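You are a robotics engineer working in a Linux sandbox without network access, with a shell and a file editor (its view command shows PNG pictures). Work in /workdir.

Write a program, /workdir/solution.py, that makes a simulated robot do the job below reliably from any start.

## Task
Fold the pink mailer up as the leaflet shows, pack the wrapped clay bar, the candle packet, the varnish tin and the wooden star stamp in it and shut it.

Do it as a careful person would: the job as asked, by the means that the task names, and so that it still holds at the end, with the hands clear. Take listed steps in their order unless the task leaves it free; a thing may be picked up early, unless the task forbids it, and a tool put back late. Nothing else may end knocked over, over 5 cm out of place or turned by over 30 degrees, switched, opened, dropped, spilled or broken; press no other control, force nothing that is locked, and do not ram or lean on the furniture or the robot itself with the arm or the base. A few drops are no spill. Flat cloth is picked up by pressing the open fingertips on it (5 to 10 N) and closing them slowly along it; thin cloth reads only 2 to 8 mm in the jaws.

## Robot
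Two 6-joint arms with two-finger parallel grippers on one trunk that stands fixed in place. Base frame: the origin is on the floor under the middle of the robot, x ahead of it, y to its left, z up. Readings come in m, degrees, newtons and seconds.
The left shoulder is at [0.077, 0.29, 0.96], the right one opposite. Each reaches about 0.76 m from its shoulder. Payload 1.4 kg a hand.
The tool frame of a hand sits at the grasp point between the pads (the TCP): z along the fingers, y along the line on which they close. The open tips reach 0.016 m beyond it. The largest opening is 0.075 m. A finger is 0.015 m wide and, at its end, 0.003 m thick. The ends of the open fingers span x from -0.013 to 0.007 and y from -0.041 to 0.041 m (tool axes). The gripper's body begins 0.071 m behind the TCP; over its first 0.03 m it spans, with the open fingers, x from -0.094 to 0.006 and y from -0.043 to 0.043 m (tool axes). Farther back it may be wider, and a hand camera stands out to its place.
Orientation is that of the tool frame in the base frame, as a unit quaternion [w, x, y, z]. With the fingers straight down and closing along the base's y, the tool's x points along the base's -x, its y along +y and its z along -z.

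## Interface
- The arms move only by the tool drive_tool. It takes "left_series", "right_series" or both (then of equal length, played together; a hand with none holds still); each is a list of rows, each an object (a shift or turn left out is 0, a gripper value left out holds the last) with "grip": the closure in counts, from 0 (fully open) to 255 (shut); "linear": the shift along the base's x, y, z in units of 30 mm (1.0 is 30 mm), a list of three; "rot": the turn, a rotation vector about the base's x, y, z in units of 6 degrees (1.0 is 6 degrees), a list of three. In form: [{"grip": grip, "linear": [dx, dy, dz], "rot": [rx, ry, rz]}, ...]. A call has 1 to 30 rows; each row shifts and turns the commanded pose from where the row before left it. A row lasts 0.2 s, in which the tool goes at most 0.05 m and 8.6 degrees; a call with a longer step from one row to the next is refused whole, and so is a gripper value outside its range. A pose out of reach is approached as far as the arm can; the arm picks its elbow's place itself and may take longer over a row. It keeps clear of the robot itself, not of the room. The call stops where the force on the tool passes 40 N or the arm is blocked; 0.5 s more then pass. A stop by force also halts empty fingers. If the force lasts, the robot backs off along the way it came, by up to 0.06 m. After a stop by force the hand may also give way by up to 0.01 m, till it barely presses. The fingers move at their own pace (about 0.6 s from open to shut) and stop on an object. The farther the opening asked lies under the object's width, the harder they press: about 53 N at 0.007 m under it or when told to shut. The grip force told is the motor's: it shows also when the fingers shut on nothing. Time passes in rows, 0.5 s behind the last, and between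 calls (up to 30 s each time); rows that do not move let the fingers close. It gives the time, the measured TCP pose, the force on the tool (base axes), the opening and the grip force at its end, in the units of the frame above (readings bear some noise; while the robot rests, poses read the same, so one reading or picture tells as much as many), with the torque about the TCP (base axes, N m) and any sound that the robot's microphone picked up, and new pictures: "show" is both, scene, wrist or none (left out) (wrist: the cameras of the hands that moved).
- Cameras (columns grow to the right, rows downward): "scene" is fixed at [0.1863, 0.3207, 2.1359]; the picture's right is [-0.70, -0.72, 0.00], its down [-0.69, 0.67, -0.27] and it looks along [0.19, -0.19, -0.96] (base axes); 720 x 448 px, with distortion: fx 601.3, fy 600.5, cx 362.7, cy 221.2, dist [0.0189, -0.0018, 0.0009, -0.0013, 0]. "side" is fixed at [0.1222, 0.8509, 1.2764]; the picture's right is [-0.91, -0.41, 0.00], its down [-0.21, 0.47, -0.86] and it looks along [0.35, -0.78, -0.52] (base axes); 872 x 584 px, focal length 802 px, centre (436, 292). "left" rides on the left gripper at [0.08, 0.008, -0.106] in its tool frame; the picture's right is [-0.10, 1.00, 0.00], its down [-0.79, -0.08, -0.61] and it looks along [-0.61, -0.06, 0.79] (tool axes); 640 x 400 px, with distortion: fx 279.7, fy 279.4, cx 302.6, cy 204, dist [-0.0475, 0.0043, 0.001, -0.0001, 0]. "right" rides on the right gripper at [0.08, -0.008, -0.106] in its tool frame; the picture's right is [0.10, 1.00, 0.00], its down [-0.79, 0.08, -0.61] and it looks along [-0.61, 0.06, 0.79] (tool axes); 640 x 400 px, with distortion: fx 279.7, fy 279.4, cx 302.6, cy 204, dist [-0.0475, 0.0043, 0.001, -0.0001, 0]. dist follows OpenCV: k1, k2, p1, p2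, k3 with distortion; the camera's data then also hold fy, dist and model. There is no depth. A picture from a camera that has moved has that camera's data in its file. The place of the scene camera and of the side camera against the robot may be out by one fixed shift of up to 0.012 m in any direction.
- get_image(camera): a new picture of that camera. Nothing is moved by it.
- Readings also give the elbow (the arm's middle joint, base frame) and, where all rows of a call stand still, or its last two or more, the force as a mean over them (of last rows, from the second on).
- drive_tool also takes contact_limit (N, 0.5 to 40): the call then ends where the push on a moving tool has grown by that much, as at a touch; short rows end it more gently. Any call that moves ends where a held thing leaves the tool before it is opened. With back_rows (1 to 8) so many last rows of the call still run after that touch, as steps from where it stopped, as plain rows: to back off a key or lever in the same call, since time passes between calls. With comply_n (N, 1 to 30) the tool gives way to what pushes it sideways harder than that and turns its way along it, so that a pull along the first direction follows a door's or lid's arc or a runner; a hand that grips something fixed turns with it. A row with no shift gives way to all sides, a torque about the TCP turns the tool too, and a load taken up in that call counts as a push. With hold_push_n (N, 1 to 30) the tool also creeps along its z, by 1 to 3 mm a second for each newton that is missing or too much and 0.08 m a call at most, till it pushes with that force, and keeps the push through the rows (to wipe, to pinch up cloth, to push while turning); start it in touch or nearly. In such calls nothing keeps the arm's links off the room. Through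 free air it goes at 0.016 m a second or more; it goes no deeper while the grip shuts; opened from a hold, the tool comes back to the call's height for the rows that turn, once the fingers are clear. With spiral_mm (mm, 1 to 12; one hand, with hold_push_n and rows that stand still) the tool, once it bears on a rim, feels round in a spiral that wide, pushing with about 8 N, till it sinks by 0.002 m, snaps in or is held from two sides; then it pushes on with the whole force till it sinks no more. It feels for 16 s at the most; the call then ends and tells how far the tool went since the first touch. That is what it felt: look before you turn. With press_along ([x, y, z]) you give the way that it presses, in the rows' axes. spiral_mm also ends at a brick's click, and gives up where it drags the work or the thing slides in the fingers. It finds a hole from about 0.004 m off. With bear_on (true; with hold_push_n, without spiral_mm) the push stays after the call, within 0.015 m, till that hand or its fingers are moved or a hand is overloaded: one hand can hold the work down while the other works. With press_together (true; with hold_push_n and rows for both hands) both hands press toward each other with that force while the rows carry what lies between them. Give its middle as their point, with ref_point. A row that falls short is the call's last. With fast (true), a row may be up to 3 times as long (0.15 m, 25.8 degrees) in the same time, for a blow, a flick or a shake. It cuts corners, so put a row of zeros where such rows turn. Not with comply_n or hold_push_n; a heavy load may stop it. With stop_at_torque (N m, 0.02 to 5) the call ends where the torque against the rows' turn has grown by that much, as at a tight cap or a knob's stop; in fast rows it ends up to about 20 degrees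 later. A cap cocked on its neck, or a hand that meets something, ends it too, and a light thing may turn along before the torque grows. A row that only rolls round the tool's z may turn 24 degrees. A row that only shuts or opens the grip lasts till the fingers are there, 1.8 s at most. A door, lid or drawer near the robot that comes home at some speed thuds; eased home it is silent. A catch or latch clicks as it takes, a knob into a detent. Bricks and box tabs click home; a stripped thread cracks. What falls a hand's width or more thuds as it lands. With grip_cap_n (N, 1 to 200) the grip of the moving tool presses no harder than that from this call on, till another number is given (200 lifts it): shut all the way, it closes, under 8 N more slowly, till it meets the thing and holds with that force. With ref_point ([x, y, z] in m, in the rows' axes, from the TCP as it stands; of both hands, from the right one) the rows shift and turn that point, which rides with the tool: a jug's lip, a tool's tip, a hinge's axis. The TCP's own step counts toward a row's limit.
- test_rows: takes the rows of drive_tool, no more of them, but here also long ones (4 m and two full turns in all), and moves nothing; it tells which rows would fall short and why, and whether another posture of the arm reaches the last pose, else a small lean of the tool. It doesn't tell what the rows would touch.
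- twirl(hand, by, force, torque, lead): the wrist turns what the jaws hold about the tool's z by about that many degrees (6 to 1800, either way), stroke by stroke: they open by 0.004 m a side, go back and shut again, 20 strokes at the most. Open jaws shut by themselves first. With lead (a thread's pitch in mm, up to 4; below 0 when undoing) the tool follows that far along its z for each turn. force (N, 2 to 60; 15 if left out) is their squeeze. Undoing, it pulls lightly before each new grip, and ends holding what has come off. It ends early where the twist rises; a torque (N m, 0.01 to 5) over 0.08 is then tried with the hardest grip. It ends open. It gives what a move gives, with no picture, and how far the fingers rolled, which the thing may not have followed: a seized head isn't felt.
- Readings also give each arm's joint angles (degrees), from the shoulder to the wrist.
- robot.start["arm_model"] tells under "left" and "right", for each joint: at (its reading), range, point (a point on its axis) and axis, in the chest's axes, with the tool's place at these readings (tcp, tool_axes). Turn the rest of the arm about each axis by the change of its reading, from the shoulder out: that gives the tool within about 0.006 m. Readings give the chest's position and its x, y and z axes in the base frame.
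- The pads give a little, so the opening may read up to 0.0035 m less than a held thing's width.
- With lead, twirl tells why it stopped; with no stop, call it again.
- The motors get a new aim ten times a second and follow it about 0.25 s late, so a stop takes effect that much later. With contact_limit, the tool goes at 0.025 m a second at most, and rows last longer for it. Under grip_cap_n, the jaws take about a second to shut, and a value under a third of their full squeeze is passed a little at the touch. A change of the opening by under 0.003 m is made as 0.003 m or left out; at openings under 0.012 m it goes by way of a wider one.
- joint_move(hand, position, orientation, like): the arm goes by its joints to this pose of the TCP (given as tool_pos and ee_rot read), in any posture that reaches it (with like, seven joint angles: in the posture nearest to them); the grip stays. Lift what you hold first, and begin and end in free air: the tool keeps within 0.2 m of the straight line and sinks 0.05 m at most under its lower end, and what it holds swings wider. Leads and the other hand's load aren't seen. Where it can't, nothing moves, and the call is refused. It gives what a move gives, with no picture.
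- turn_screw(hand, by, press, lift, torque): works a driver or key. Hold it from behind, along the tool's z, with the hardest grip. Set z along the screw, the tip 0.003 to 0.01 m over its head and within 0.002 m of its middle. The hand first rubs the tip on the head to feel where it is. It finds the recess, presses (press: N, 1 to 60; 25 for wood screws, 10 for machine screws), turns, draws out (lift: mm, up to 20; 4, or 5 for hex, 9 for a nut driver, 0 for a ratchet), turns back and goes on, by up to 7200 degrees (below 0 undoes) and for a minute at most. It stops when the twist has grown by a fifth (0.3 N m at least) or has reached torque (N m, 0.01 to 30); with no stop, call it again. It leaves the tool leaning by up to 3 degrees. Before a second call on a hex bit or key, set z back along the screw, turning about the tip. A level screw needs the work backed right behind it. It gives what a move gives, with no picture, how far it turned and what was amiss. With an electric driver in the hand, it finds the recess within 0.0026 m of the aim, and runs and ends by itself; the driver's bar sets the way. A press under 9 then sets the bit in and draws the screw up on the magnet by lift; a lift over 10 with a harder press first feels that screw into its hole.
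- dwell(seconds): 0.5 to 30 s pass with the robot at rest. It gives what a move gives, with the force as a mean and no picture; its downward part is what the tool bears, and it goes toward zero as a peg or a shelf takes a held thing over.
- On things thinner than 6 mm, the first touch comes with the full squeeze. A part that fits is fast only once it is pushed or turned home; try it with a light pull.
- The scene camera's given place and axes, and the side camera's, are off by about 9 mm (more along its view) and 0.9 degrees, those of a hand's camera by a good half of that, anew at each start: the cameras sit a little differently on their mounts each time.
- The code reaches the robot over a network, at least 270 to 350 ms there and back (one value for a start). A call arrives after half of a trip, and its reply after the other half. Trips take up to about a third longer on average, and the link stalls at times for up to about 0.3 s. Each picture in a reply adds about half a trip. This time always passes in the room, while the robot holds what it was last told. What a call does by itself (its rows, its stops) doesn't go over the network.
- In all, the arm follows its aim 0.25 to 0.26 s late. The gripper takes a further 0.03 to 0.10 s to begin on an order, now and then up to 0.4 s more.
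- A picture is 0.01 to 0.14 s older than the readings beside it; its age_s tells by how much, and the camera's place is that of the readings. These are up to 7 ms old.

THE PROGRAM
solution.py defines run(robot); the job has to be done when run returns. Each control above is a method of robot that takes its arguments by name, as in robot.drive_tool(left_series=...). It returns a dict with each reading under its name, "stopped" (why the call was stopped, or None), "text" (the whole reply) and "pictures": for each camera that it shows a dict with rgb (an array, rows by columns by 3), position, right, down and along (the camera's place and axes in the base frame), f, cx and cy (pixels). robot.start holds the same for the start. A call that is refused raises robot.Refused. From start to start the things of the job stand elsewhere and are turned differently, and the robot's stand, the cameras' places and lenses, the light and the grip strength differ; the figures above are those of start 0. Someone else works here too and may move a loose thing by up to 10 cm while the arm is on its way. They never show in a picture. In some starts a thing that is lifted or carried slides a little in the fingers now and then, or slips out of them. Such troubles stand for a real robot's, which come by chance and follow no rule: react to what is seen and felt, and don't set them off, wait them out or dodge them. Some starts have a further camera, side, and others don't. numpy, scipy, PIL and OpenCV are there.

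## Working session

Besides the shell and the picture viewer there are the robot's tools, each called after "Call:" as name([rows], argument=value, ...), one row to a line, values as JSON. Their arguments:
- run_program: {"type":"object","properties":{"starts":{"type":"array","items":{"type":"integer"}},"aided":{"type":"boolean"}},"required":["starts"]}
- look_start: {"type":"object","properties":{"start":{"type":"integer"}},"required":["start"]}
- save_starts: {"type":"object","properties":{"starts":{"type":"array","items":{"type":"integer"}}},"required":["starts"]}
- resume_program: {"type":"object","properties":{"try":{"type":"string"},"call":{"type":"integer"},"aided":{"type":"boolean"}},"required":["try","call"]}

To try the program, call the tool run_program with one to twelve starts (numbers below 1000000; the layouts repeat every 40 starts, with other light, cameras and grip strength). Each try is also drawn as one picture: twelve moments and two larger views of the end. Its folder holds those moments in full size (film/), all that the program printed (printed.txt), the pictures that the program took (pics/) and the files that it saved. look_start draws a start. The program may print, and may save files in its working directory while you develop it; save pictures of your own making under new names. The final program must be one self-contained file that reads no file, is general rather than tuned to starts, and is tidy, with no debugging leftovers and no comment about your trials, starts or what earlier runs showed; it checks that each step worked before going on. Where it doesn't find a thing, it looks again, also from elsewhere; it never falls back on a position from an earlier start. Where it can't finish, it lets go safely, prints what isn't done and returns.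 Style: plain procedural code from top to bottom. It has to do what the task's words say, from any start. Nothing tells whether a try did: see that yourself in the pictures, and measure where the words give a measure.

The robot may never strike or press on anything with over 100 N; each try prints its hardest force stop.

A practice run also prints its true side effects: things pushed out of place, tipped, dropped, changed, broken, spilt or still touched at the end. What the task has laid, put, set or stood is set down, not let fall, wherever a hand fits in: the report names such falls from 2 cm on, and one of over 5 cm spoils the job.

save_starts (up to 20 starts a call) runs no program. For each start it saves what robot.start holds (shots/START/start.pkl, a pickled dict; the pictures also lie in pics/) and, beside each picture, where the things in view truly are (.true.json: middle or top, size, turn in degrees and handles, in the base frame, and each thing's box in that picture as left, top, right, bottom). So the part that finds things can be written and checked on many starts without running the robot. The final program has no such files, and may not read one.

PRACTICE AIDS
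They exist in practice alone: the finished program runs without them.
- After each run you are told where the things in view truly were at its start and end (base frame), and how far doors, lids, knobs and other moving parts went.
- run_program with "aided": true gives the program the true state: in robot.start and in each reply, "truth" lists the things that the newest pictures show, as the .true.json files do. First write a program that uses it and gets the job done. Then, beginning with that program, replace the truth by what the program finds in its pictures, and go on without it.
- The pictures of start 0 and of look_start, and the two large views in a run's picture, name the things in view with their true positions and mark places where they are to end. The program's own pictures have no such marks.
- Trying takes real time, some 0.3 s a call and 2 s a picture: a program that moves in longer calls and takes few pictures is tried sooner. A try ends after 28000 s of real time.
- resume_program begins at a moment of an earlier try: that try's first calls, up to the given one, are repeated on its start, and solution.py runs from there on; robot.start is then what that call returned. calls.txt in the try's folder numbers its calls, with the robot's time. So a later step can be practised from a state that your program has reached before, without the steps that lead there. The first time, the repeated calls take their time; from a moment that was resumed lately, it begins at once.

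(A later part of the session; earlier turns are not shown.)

```bash
cd /workdir; wc -l src/*; ls runs | tail -20
```

```text
  375 src/a_core.py
  210 src/a_shape.py
  295 src/b_see.py
  104 src/b_things.py
  120 src/c_survey.py
  165 src/c_things.py
  515 src/d_fold.py
  180 src/e_lid.py
  107 src/f_run.py
 2071 total
075_start13
076_start22
077_start5
078_start0
079_start0
080_start0
081_start0
082_start0
083_start10
083_start11
083_start14
083_start15
083_start2
083_start24
083_start3
083_start32
083_start4
083_start6
083_start7
083_start8
```

```bash
cd /workdir; cat src/a_core.py; cat dev/o.sh; cat dev/hooks.py
```

```text
"""Fold the pink mailer, pack the four things in it and shut it.

Lengths are in millimetres and angles in degrees throughout. The mailer's own frame has its
origin on the table under the middle of its floor, x to its right wall and y to its lid.
"""
import re
from itertools import chain as chained, islice, product

import cv2
import numpy as np
from scipy.spatial import cKDTree
from scipy.spatial.distance import cdist

HANDS = ("left", "right")
SIDE = {"left": 1, "right": -1}
TABLE = 740.0
CARD = 3.0
UP = np.array([0.0, 0.0, 1.0])
S = {}


class Setback(Exception):
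    """A step has not worked; the text says how."""


def other(hand):
    return HANDS[1 - HANDS.index(hand)]


# ---------------------------------------------------------------- rotations

def turn(vector):
    return cv2.Rodrigues(np.radians(np.asarray(vector, float)))[0]


def turn_of(matrix):
    return np.degrees(cv2.Rodrigues(np.ascontiguousarray(matrix))[0].ravel())


def about_z(angle):
    return turn([0, 0, angle])


def wrap(angle):
    return (angle + 180) % 360 - 180


def unit(v):
    return np.asarray(v, float) / np.linalg.norm(v)


def bearing(v):
    return np.degrees(np.arctan2(v[1], v[0]))


def square_up(matrix):
    u, _, v = np.linalg.svd(matrix)
    return u @ v


def from_quaternion(q):
    sine = np.linalg.norm(q[1:])
    return turn(np.array(q[1:]) / max(sine, 1e-9) * 2 * np.degrees(np.arctan2(sine, q[0])))


def to_quaternion(matrix):
    v = np.radians(turn_of(matrix))
    angle = max(np.linalg.norm(v), 1e-9)
    return [float(np.cos(angle / 2))] + [float(x) for x in v / angle * np.sin(angle / 2)]


def attitude(heading, pitch=0.0, roll=0.0):
    """Fingers down, heels to the heading; pitch swings the tips there, roll swings them to its left."""
    return about_z(heading) @ turn([roll, 0, 0]) @ turn([0, -pitch, 0]) @ np.diag([-1.0, 1.0, -1.0])


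# ---------------------------------------------------------------- the arms

JOINTS = [0, 1, 3, 4, 5, 6]
STIFFNESS = np.array([80.0, 80.0, 80.0, 10.0, 10.0, 10.0])       # N m per radian
DEAD_BAND = np.array([0.25, 1.3, 0.9, 0.9, 0.75, 0.55])          # lag that friction causes
SAG = np.array([0.0, 0.07, 0.1, 0.6, 0.6, 0.0])                  # degrees per N m of weight
LINK_MASS = np.array([1.47, 0.98, 0.47, 0.4, 0.6])
TIP = np.array([0.0, 0.0, 16.0])
OPEN = 75.0
# Calibration: joint offsets, turn and shift of the base, turn and shift of the hand's camera.
CAL_SPREAD = np.array([1.2, 1.2, 0.8, 2.8, 1.2, 4.0, 0.5, 0.8, 1.0, 7, 5, 2, 0.35, 0.35, 0.35, 5, 5, 5])


def read_joints(hand):
    """The joint angles, refined with the finer reading of the tool's pose."""
    reply = S["reply"]
    place = np.array(reply[hand + "_tool_pos"]) * 1000
    q = np.array(reply[hand + "_joint angles"])[JOINTS]
    finer = solve(S[hand], place, from_quaternion(reply[hand + "_ee_rot"]), q)[0]
    return q + np.clip(finer - q, -0.05, 0.05)


def set_up_arms(robot):
    S.clear()
    S.update(robot=robot, reply=robot.start, box=None, folds={}, items={}, fixtures=np.zeros((1, 3)),
             scene=None, load=None, sightings=[], fingertips={}, heard=[], holder=None)
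    chest = np.array(robot.start["chest position"]) * 1000
    for hand in HANDS:
        model = robot.start["arm_model"][hand]
        axis = np.array(model["axis"])[JOINTS]
        S[hand] = arm = dict(
            at=np.array(model["at"])[JOINTS], limits=np.array(model["range"])[JOINTS],
            point=np.array(model["point"])[JOINTS] * 1000 + chest,
            axis=axis / np.linalg.norm(axis, axis=1)[:, None],
            tcp=np.array(model["tcp"]) * 1000 + chest, axes=square_up(np.array(model["tool_axes"]).T),
            cal=np.zeros(18), dead=DEAD_BAND.copy(), bias=np.zeros(6), drag=np.zeros(6),
            push=np.zeros(6), width=OPEN, lags=[])
        arm["q"] = arm["aim"] = read_joints(hand)
        arm["sent"] = chain(arm, arm["q"])[:2]
        lens = robot.start["pictures"][hand]
        place, axes = arm["sent"]
        arm["mount"] = (axes.T @ (np.array(lens["position"]) * 1000 - place),
                        axes.T @ square_up(np.c_[lens["right"], lens["down"], lens["along"]]))


def chain(arm, q):
    """Place and axes of the TCP by the arm's model, and a point on each joint with its axis."""
    axes, shift = np.eye(3), np.zeros(3)
    points, lines = np.empty((6, 3)), np.empty((6, 3))
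    for i in range(6):
        points[i], lines[i] = axes @ arm["point"][i] + shift, axes @ arm["axis"][i]
        axes = axes @ turn(arm["axis"][i] * (q[i] - arm["at"][i]))
        shift = points[i] - axes @ arm["point"][i]
    return axes @ arm["tcp"] + shift, axes @ arm["axes"], points, lines


def solve(arm, place, axes, q):
    """Joint angles near q that put the model's TCP there, and by how much they miss."""
    q = np.array(q, float)
    for _ in range(40):
        p, a, points, lines = chain(arm, q)
        miss = np.r_[place - p, np.radians(turn_of(axes @ a.T)) * 200]
        if np.linalg.norm(miss) < 0.01:
            break
        jacobian = np.vstack([np.cross(lines, p - points).T, lines.T * 200])
        step = jacobian.T @ np.linalg.solve(jacobian @ jacobian.T + 4 * np.eye(6), miss)
        q += np.degrees(step * min(1, 0.3 / np.abs(step).max()))
    return q, np.linalg.norm(miss)


def sag(arm, q):
    _, axes, p, lines = chain(arm, q)
    centres = np.array([(p[1] + p[2]) / 2, (p[2] + p[3]) / 2, (p[3] + p[4]) / 2, p[4], p[5] + 20 * axes[:, 2]])
    torque = np.zeros(6)
    for j in range(1, 5):
        lever = LINK_MASS[j - 1:] @ (centres[j - 1:] - p[j]) / 1000
        torque[j] = 9.81 * (lever[0] * lines[j, 1] - lever[1] * lines[j, 0])
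    return SAG * torque


BASE_PIVOT = np.array([430.0, 0.0, TABLE])


def true_pose(arm, q, cal=None):
    """Where the fingertips truly are at these readings, and the tool's axes."""
    cal = arm["cal"] if cal is None else cal
    place, axes = chain(arm, q + cal[:6] + sag(arm, q))[:2]
    base = turn(cal[6:9])
    return base @ (place + axes @ TIP - BASE_PIVOT) + BASE_PIVOT + cal[9:12], base @ axes


def camera_pose(arm, q, cal=None):
    cal = arm["cal"] if cal is None else cal
    tip, axes = true_pose(arm, q, cal)
    return tip + axes @ (arm["mount"][0] + cal[15:18] - TIP), axes @ turn(cal[12:15]) @ arm["mount"][1]


def joints_for(arm, tip, axes, near=None):
    """The readings at which the fingertips are truly there, and the room left to the joints' ends."""
    cal = arm["cal"]
    base = turn(cal[6:9])
    axes = base.T @ axes
    place = base.T @ (tip - BASE_PIVOT - cal[9:12]) + BASE_PIVOT - axes @ TIP
    if near is None:
        wrist = place - axes @ [44.0, 0.0, 166.0] - arm["point"][0]
        bearing = np.degrees(np.arctan2(wrist[1], wrist[0]))
        heel = np.degrees(np.arctan2(-axes[1, 0], -axes[0, 0]))
        near = np.array([bearing * arm["axis"][0, 2], 45.0, 95.0, 30.0, 90.0, 0.0])
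        near[5] = -wrap(heel - bearing) * arm["axis"][0, 2]
    q, miss = solve(arm, place, axes, near)
    q = q - cal[:6] - sag(arm, q - cal[:6])
    room = np.minimum(q - arm["limits"][:, 0], arm["limits"][:, 1] - q)
    room[2] -= 12
    return q, room.min() if miss < 0.1 else -90.0


def tip_now(hand):
    return true_pose(S[hand], read_joints(hand))


def tip_meant(hand):
    return true_pose(S[hand], S[hand]["q"])


# ---------------------------------------------------------------- moving

def to(tip=None, axes=None, width=None, push=(0, 0, 0), free=False, step=None):
    """A waypoint: place of the fingertips, tool axes, opening, and the force that the tips are to exert
    (with the torque about them, where there are six numbers).

    A free waypoint is reached by any clear way rather than along a line; step is its own pace."""
    return dict(tip=tip, axes=axes, width=width, push=np.r_[push, np.zeros(6 - len(push))], free=free, step=step)


def yield_of(arm, q, push):
    """How far the joints give under a force at the fingertips."""
    place, axes, points, lines = chain(arm, q)
    return np.degrees((np.cross(lines, place + axes @ TIP - points) @ push[:3] + lines @ push[3:]) / 1000 / STIFFNESS)


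def plan_leg(arm, start, goal, count):
    """The rows of one leg: joint angles, force and opening for each."""
    q, push, width = start
    tip, axes = true_pose(arm, q)
    end_tip = tip if goal["tip"] is None else np.asarray(goal["tip"], float)
    end_axes = axes if goal["axes"] is None else goal["axes"]
    width = width if goal["width"] is None else goal["width"]
    swing = turn_of(end_axes @ axes.T)
    rows = []
    for k in np.arange(1, count + 1) / count:
        q, room = joints_for(arm, tip + (end_tip - tip) * k, turn(swing * k) @ axes, q)
        if room < 0:
            raise Setback("a pose that the job needs is out of reach")
        rows.append((q, push + (goal["push"] - push) * k, width))
    return rows


def leg_length(arm, start, goal, step, swing):
    poses = [true_pose(arm, start[0])] + [true_pose(arm, row[0]) for row in plan_leg(arm, start, goal, 3)]
    far = max(np.linalg.norm(b[0] - a[0]) for a, b in zip(poses, poses[1:])) * 3
    wide = max(np.linalg.norm(turn_of(b[1] @ a[1].T)) for a, b in zip(poses, poses[1:])) * 3
    firm = np.linalg.norm((goal["push"] - start[1])[:3]) / 4
    return int(np.ceil(max(far / (goal["step"] or step), wide / swing, firm, 1) - 1e-6))


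def move(left=None, right=None, step=30.0, swing=7.0, rest=0, show=None, **options):
    """Take one or both hands through their waypoints together; step and swing are the pace of a row."""
    ways = {hand: way if isinstance(way, list) else [way]
            for hand, way in zip(HANDS, (left, right)) if way is not None}
    for hand in list(ways):
        if ways[hand][0]["free"]:
            travel(hand, ways[hand][0], show if len(ways[hand]) == 1 else None)
            ways[hand] = ways[hand][1:]
    ways = {hand: way for hand, way in ways.items() if way}
    if not ways:
        return
    plans = {hand: [(S[hand]["q"], S[hand]["push"], S[hand]["width"])] for hand in ways}
    for leg in range(max(map(len, ways.values()))):
        goals = {hand: way[leg] if leg < len(way) else to(push=way[-1]["push"]) for hand, way in ways.items()}
        count = max(leg_length(S[hand], plans[hand][-1], goals[hand], step, swing) for hand in ways)
        for hand in ways:
            plans[hand] += plan_leg(S[hand], plans[hand][-1], goals[hand], count)
    aims = {hand: [aim_for(S[hand], *row) for row in plan[1:] + plan[-1:] * rest] for hand, plan in plans.items()}
    send(aims, show, **options)


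def aim_for(arm, q, push, width):
    """The pose to command so that the soft joints come to q against friction and the force."""
    arm["drag"] = np.clip(arm["drag"] + (q - arm["q"]) / 0.15, -1, 1)
    arm.update(q=q, push=push, width=width)
    aim = q + arm["drag"] * arm["dead"] + arm["bias"] + yield_of(arm, q, push)
    arm["aim"] = np.clip(aim, arm["limits"][:, 0] + 0.5, arm["limits"][:, 1] - 0.5)
    return chain(arm, arm["aim"])[:2] + (width,)


def send(aims, show=None, **options):
    """Command the poses in turn."""
    series, leads_to = {hand: [] for hand in aims}, []
    for k, poses in enumerate(zip(*aims.values())):
        steps = [(place - S[hand]["sent"][0], turn_of(axes @ S[hand]["sent"][1].T))
                 for hand, (place, axes, _) in zip(aims, poses)]
        parts = int(max(max(np.linalg.norm(d) / 49.5, np.linalg.norm(r) / 8.5) for d, r in steps)) + 1
        leads_to += [k] * parts
        for hand, (place, axes, width), (d, r) in zip(aims, poses, steps):
            series[hand] += [dict(linear=(d / parts / 30).tolist(), rot=(r / parts / 6).tolist(),
                                  grip=int(round(255 * (1 - width / OPEN))))] * parts
            S[hand]["sent"] = (place, axes)
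    for first in range(0, len(leads_to), 30):
        extra = dict(show=show) if show and first + 30 >= len(leads_to) else {}
        reply = call("drive_tool", **{hand + "_series": rows[first:first + 30] for hand, rows in series.items()}, **extra, **options)
        lost = re.search(r"row (\d+).*left the tool", reply["text"])
        if lost:
            last = {hand: S[hand]["sent"] + (S[hand]["width"],) for hand in HANDS}
            for hand in HANDS:
                S[hand]["sent"] = chain(S[hand], read_joints(hand))[:2]
            reached = leads_to[min(first + int(lost[1]), len(leads_to) - 1)]
            for hand in set(HANDS) - set(aims):
                send({hand: [last[hand]] * 2})
            return send({hand: poses[reached:] for hand, poses in aims.items()}, show, **options)
        if reply["stopped"] or "out of reach" in reply["text"]:
            for hand in HANDS:
                take_stock(hand)
            raise Setback("a move was cut short: " + str(reply["stopped"] or "out of reach"))


def call(name, **arguments):
    try:
        reply = getattr(S["robot"], name)(**arguments)
    except S["robot"].Refused as refusal:
        for hand in HANDS:
            take_stock(hand)
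        raise Setback("a call was refused: " + str(refusal))
    if "clock" in reply:
        S["reply"] = reply
    S["heard"] += re.findall("click", reply["text"])
    return reply


def drive(hand, way, **pace):
    move(**{hand: way}, **pace)


def opening(hand):
    return S["reply"][hand + "_width"] * 1000


def astray(hand):
    return tip_now(hand)[0] - tip_meant(hand)[0]


def insist(holds, fault):
    if not holds:
        raise Setback(fault)


def take_stock(hand):
    """After a move that was cut short, go on from where the arm is."""
    arm = S[hand]
    arm.update(q=read_joints(hand), push=np.zeros(6), drag=np.zeros(6))
    arm["sent"] = chain(arm, arm["q"])[:2]


def anchor(hand):
    """Set the commanded pose outright, in free air, so that the rows count from a known place."""
    arm = S[hand]
    place, axes = chain(arm, arm["q"])[:2]
    like = np.insert(arm["q"], 2, 0.0).tolist()
    call("joint_move", hand=hand, position=(place / 1000).tolist(), orientation=to_quaternion(axes), like=like)
    arm.update(sent=(place, axes), aim=arm["q"].copy(), drag=np.zeros(6))


def learn_friction(hand):
    """Refit each joint's lag from the moves that ended in free air."""
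    arm = S[hand]
    arm["lags"].append((arm["drag"].copy(), arm["aim"] - read_joints(hand)))
    drag, lag = (np.array(x) for x in zip(*arm["lags"][-24:]))
    for j in range(6):
        sure = np.abs(drag[:, j]) > 0.99
        rows = np.vstack([np.c_[drag[sure, j], np.ones(sure.sum())], np.eye(2)])
        arm["dead"][j], arm["bias"][j] = np.linalg.lstsq(rows, np.r_[lag[sure, j], DEAD_BAND[j], 0], rcond=None)[0]


def give_of(arm, q):
    """How far the fingertips give way for each newton, as a matrix."""
    place, axes, points, lines = chain(arm, q)
    levers = np.cross(lines, place + axes @ TIP - points)
    return levers.T @ (levers / STIFFNESS[:, None]) / 1000


def force_short(hand):
    """The further force that would bring the fingertips to where they are meant to be."""
    arm = S[hand]
    return np.linalg.solve(give_of(arm, arm["q"]) + 1.5 * np.eye(3), tip_meant(hand)[0] - tip_now(hand)[0])


def strive(hand, way, more):
    """Go to a waypoint with some more force than it asks; gives what to add at the next one, by how far this falls short."""
    drive(hand, dict(way, push=way["push"] + np.r_[more, 0, 0, 0]), step=6, swing=4, rest=2)
    return more + 0.5 * force_short(hand)
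#!/bin/bash
# o.sh RUN START|x [from-step] [to-step]
[ $2 = x ] && L=$(ls -d /workdir/runs/$1_start*) || L=/workdir/runs/$1_start$2
for d in $L; do echo "=== ${d##*/}"; awk -v a=${3:-0} -v b=${4:-99} '/^## /{s=$2} (s>=a && s<=b) || /^(Trace|  File|[A-Za-z]*Error)/' $d/out.txt | grep -v "^== " | grep -E "${G:-.}" | grep -vE "${X:-^$}" | head -${N:-400} | sed -E 's/ +/ /g; s/\[ /[/g; s/; the commanded pose.*//; s/\(the readings.*//; s/\. /  /g; s/\.\]/]/g; s/ +/ /g; s/ t0 / /' | cut -c1-${W:-200}; done


# ======================= DEV
import sys, os, pickle, time, glob, traceback
np.set_printoptions(precision=1, suppress=True, linewidth=220)
SHORT={'left wall top':'LT','left inner wall':'LI','left outer wall':'LO','left front ear':'LFE','left back ear':'LBE','front wall':'F','back wall':'B','left lid wing':'LW','right front ear':'RFE','lid':'LID','tuck flap':'TK','right lid wing':'RW','right back ear':'RBE','right outer wall':'RO','right wall top':'RT','right inner wall':'RI'}
FOLD={'front wall':'front','back wall':'back','lid':'lid','tuck flap':'tuck'}
for s_ in HANDS: FOLD.update({f'{s_} front ear':f'{s_} front ear',f'{s_} back ear':f'{s_} back ear',f'{s_} outer wall':f'{s_} wall',f'{s_} wall top':f'{s_} top',f'{s_} inner wall':f'{s_} inner',f'{s_} lid wing':f'{s_} wing'})
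ABBR={v: SHORT[k] for k, v in FOLD.items()}
TRUE_NAME={'clay bar':'wrapped clay bar','candle packet':'candle packet','varnish tin':'varnish tin','star stamp':'wooden star stamp'}
D = dict(n=0, T={}, seen=[], step=0, k=0)
OPT = dict(lean=False, stop=99, pics=True, tries=None, cams='scene', only='')
_call = call
def call(name, **arguments):
    try: reply = _call(name, **arguments)
    except Setback: print('   ! refused', name); raise
    D['n'] += 1
    if reply.get('pictures') and reply.get('truth'):
        D['seen'] = [t['name'] for t in reply['truth']]
        for t in reply['truth']: D['T'][t['name']] = dict(t, n=D['n'])
    ex = [l for l in reply['text'].split('\n') if l and not l.startswith(('left_','right_','clock','chest','left joints','right joints', 'stops so far'))]
    if name != 'get_image' and ex: print('   !', D['n'], name, ' '.join(ex)[:260])
    return reply
def slim(view):
    return {k: view[k] for k in ('name', 'lens', 'focus', 'centre', 'pose', 'q') if k in view}
def packed_view(view):
    return dict(slim(view), png=cv2.imencode('.png', view['rgb'].astype(np.uint8)[:, :, ::-1], [cv2.IMWRITE_PNG_COMPRESSION, 1])[1], hid=cv2.imencode('.png', view['hidden'])[1])
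def state():
    keep = {k: v for k, v in S.items() if k not in ('robot', 'reply')}
    keep['sightings'] = [(slim(v), m, b) for v, m, b in S['sightings']]
    keep['fingertips'] = {h: (slim(v), p) for h, (v, p) in S['fingertips'].items()}
    return keep
def checkpoint(name):
    call('dwell', seconds=0.5)
    pickle.dump((state(), D), open(f'ck_{name}_{S["reply"]["clock"]:.1f}.pkl', 'wb'))
    print(f'== {name} call {D["n"]} clock {S["reply"]["clock"]:.0f} cpu {time.process_time():.0f}')
def restore(robot):
    start = os.getcwd().split('_')[-1]
    f = sorted(glob.glob(f'/workdir/runs/*_{start}/ck_*_{robot.start["clock"]:.1f}.pkl'))[-1]
    keep, d = pickle.load(open(f, 'rb'))
    S.clear(); S.update(keep); D.update(d); S.update(robot=robot, reply=robot.start)
    print('restored', f)
def gauged(t):
    p = np.array([t['centre'][0]*1000, t['centre'][1]*1000, t['yaw']])
    if 'gauge' not in D: return p
    b0, t0 = D['gauge']; da = wrap(b0[2] - t0[2])
    return np.r_[b0[:2] + about_z(da)[:2, :2] @ (p[:2] - t0[:2]), wrap(p[2] + da)]
def tbox():
    return gauged(D['T']['pink mailer'])
def tfolds(age=3):
    return {v: D['T']['pink mailer '+k]['now'] for k, v in FOLD.items() if D['T'].get('pink mailer '+k, {}).get('n', -9) >= D['n'] - age}
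def angles():
    if 'pink mailer' not in D['T']: return ''
    m = D['T']['pink mailer']; e = change_to(S['box'], tbox()); e[:2] = e[:2] @ about_z(S['box'][2])[:2, :2]
    return f"dM{e.round().astype(int)} t{m['tilt']:.0f} " + ' '.join(f"{ABBR[n]}={v:.0f}" for n, v in tfolds(len(OPT['cams'].split()) - 1).items() if abs(v) > 2.5 and (not OPT['only'] or ABBR[n] in OPT['only'].split()))
def local(p, box=None):
    box = S['box'] if box is None else box
    return (np.asarray(p) - [box[0], box[1], TABLE]) @ about_z(box[2])
def felt(h):
    arm = S[h]; q = read_joints(h); place, axes, points, lines = chain(arm, q)
    J = np.cross(lines, place + axes @ TIP - points) / 1000
    tau = np.radians(arm['aim'] - q - arm['bias']) * STIFFNESS
    w = 1 / (np.radians(arm['dead']) * STIFFNESS)
    return np.linalg.lstsq(J * w[:, None], tau * w, rcond=None)[0]
def rep(tag, *hands, pic=None):
    pic = pic if OPT['pics'] and D['T'] else None
    if pic:
        for c in OPT['cams'].split(): call('get_image', camera=c)
    o = f"[{D['n']}] {tag}"
    for h in hands:
        t, a = tip_now(h); m, b = tip_meant(h); Q = about_z(S['box'][2])
        o += f" |{h[0]} {local(t).round().astype(int)} e{((t-m)@Q).round().astype(int)} F{(felt(h)@Q).round().astype(int)} w{S['reply'][h+'_width']*1000:.1f}"
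    print(o, '|', angles() if pic else '')
def dump(kind, **what):
    D['k'] += 1
    pickle.dump(what, open(f'v_{D["k"]:03d}_{kind}.pkl', 'wb'))
    return D['k']
_find_item = find_item
def find_item(view, name, near, within, floor=0.0):
    D_last['item'] = (view, name, np.array(near), within, floor)
    return _find_item(view, name, near, within, floor)
D_last = {}
def note(kind, *a):
    aided = 'pink mailer' in D['T']
    if kind == 'survey':
        if aided:
            D.pop('gauge', None); t = tbox(); D['gauge'] = (S['box'].copy(), t)
        rim = rims(panel_poses((0, 0, 0), {}), [0, 0, 1e5])[0] - TABLE * UP
        res = [f"{v['name'][0]}{len(m[0])}:{np.sqrt(np.mean(misses(v, placed(b, rim), m, camera_pose(S[v['name']], v['q'])) ** 2)):.1f}" for v, m, b in S['sightings']]
        print('survey', S['box'], 'true', t if aided else '', ' '.join(res), 'tips', list(S['fingertips']))
    if kind == 'inspect':
        views, doubtful, seen = a
        truth = (tbox(), tfolds()) if aided else None
        k = dump('inspect', views=[packed_view(v) for v in views], box=S['box'], folds=S['folds'], doubtful=doubtful, seen=seen, truth=truth, items=S['items'], step=D['step'])
        o, bad = f"[{D['n']}] inspect v{k} ", seen is None
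        if seen is None: o += 'NONE '
        elif aided:
            e = change_to(seen[0], truth[0]); off = {ABBR[n]: round(v - truth[1].get(n, v)) for n, v in seen[1].items()}
            o += f"err{e} " + ' '.join(f'{n}{v:+d}' for n, v in off.items() if abs(v) > 5)
            bad = np.abs(e / [4, 4, 2.5]).max() > 1 or max(map(abs, off.values()), default=0) > 20
        else: o += f'{seen[0]} ' + ' '.join(f'{ABBR[n]}={v:.0f}' for n, v in seen[1].items())
        if aided: o += f' || {truth[0]} ' + ' '.join(f'{ABBR[n]}={v:.0f}' for n, v in truth[1].items() if abs(v) > 2.5)
        if aided and bad and OPT['lean']:
            seen = truth[0], {n: truth[1].get(n, fold(n)) for n in [*S['folds'], *doubtful]}; o += ' SUBST'
        print(o)
        return seen
    if kind == 'item':
        name, hand, item = a
        truth = gauged(D['T'][TRUE_NAME[name]]) if TRUE_NAME[name] in D['T'] else None
        k = dump('item', view=packed_view(D_last['item'][0]), args=D_last['item'][1:], item=item, truth=truth)
        o = f"[{D['n']}] item v{k} {name} {hand} {item}"
        if item is not None and truth is not None:
            sym = {'varnish tin': 1e-6, 'star stamp': 90}.get(name, 180)
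            o += f' err{np.r_[item[:2] - truth[:2], (item[2] - truth[2] + sym / 2) % sym - sym / 2]}'
        elif truth is not None:
            o += f' true{truth}'
            if OPT['lean']: item = truth; o += ' SUBST'
        print(o)
        return item
    if kind == 'packed':
        name = a[0]; t = D['T'].get(TRUE_NAME[name])
        print(f"[{D['n']}] packed {name} {in_mailer(S['items'][name])} {wrap(S['items'][name][2] - S['box'][2]):.0f}", f"true {local(np.r_[gauged(t)[:2], t['centre'][2] * 1000], tbox())} {wrap(gauged(t)[2] - tbox()[2]):.0f}" if t else '')
    if kind == 'setback':
        print('   at', '>'.join(f'{f.name}:{f.lineno}' for f in traceback.extract_tb(a[0].__traceback__)[1:] if f.name not in ('insist', 'drive', 'send', 'move')))
        rep('setback', *HANDS, pic='scene') if S['box'] is not None else None
        D['setbacks'] = D.get('setbacks', 0) + 1
        if OPT['tries'] is not None and D['setbacks'] > OPT['tries']: raise SystemExit
_persist = persist
def persist(step, *arguments):
    D_last['i'] = i = D_last.get('i', -1) + 1
    if i < D['step']: return
    if i >= OPT['stop']: checkpoint(f'{i:02d}'); raise SystemExit
    if i > D['step'] or not i:
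        D['step'] = i
        if i: checkpoint(f'{i:02d}')
    print('##', i, step.__name__, *arguments)
    _persist(step, *arguments)
    if step.__name__ == 'get_ready': print('edge', S['edge'], 'leaflet', S['leaflet'], 'B', S['sideways'], 'A', S['station'], {n[:3]: v.round() for n, v in S['items'].items()})
_run, _set_up = run, set_up_arms
def run(robot):
    global set_up_arms
    sys.stdout = open('out.txt', 'w', buffering=1)
    for t in robot.start.get('truth') or []: D['T'][t['name']] = t
    if robot.start['clock'] > 0.3: set_up_arms = restore
    try: _run(robot)
    except SystemExit: print('stopped early'); return
    except Exception: print(traceback.format_exc()); return
    rep('END', pic='scene'); print('clock', S['reply']['clock'], 'cpu', time.process_time())
```

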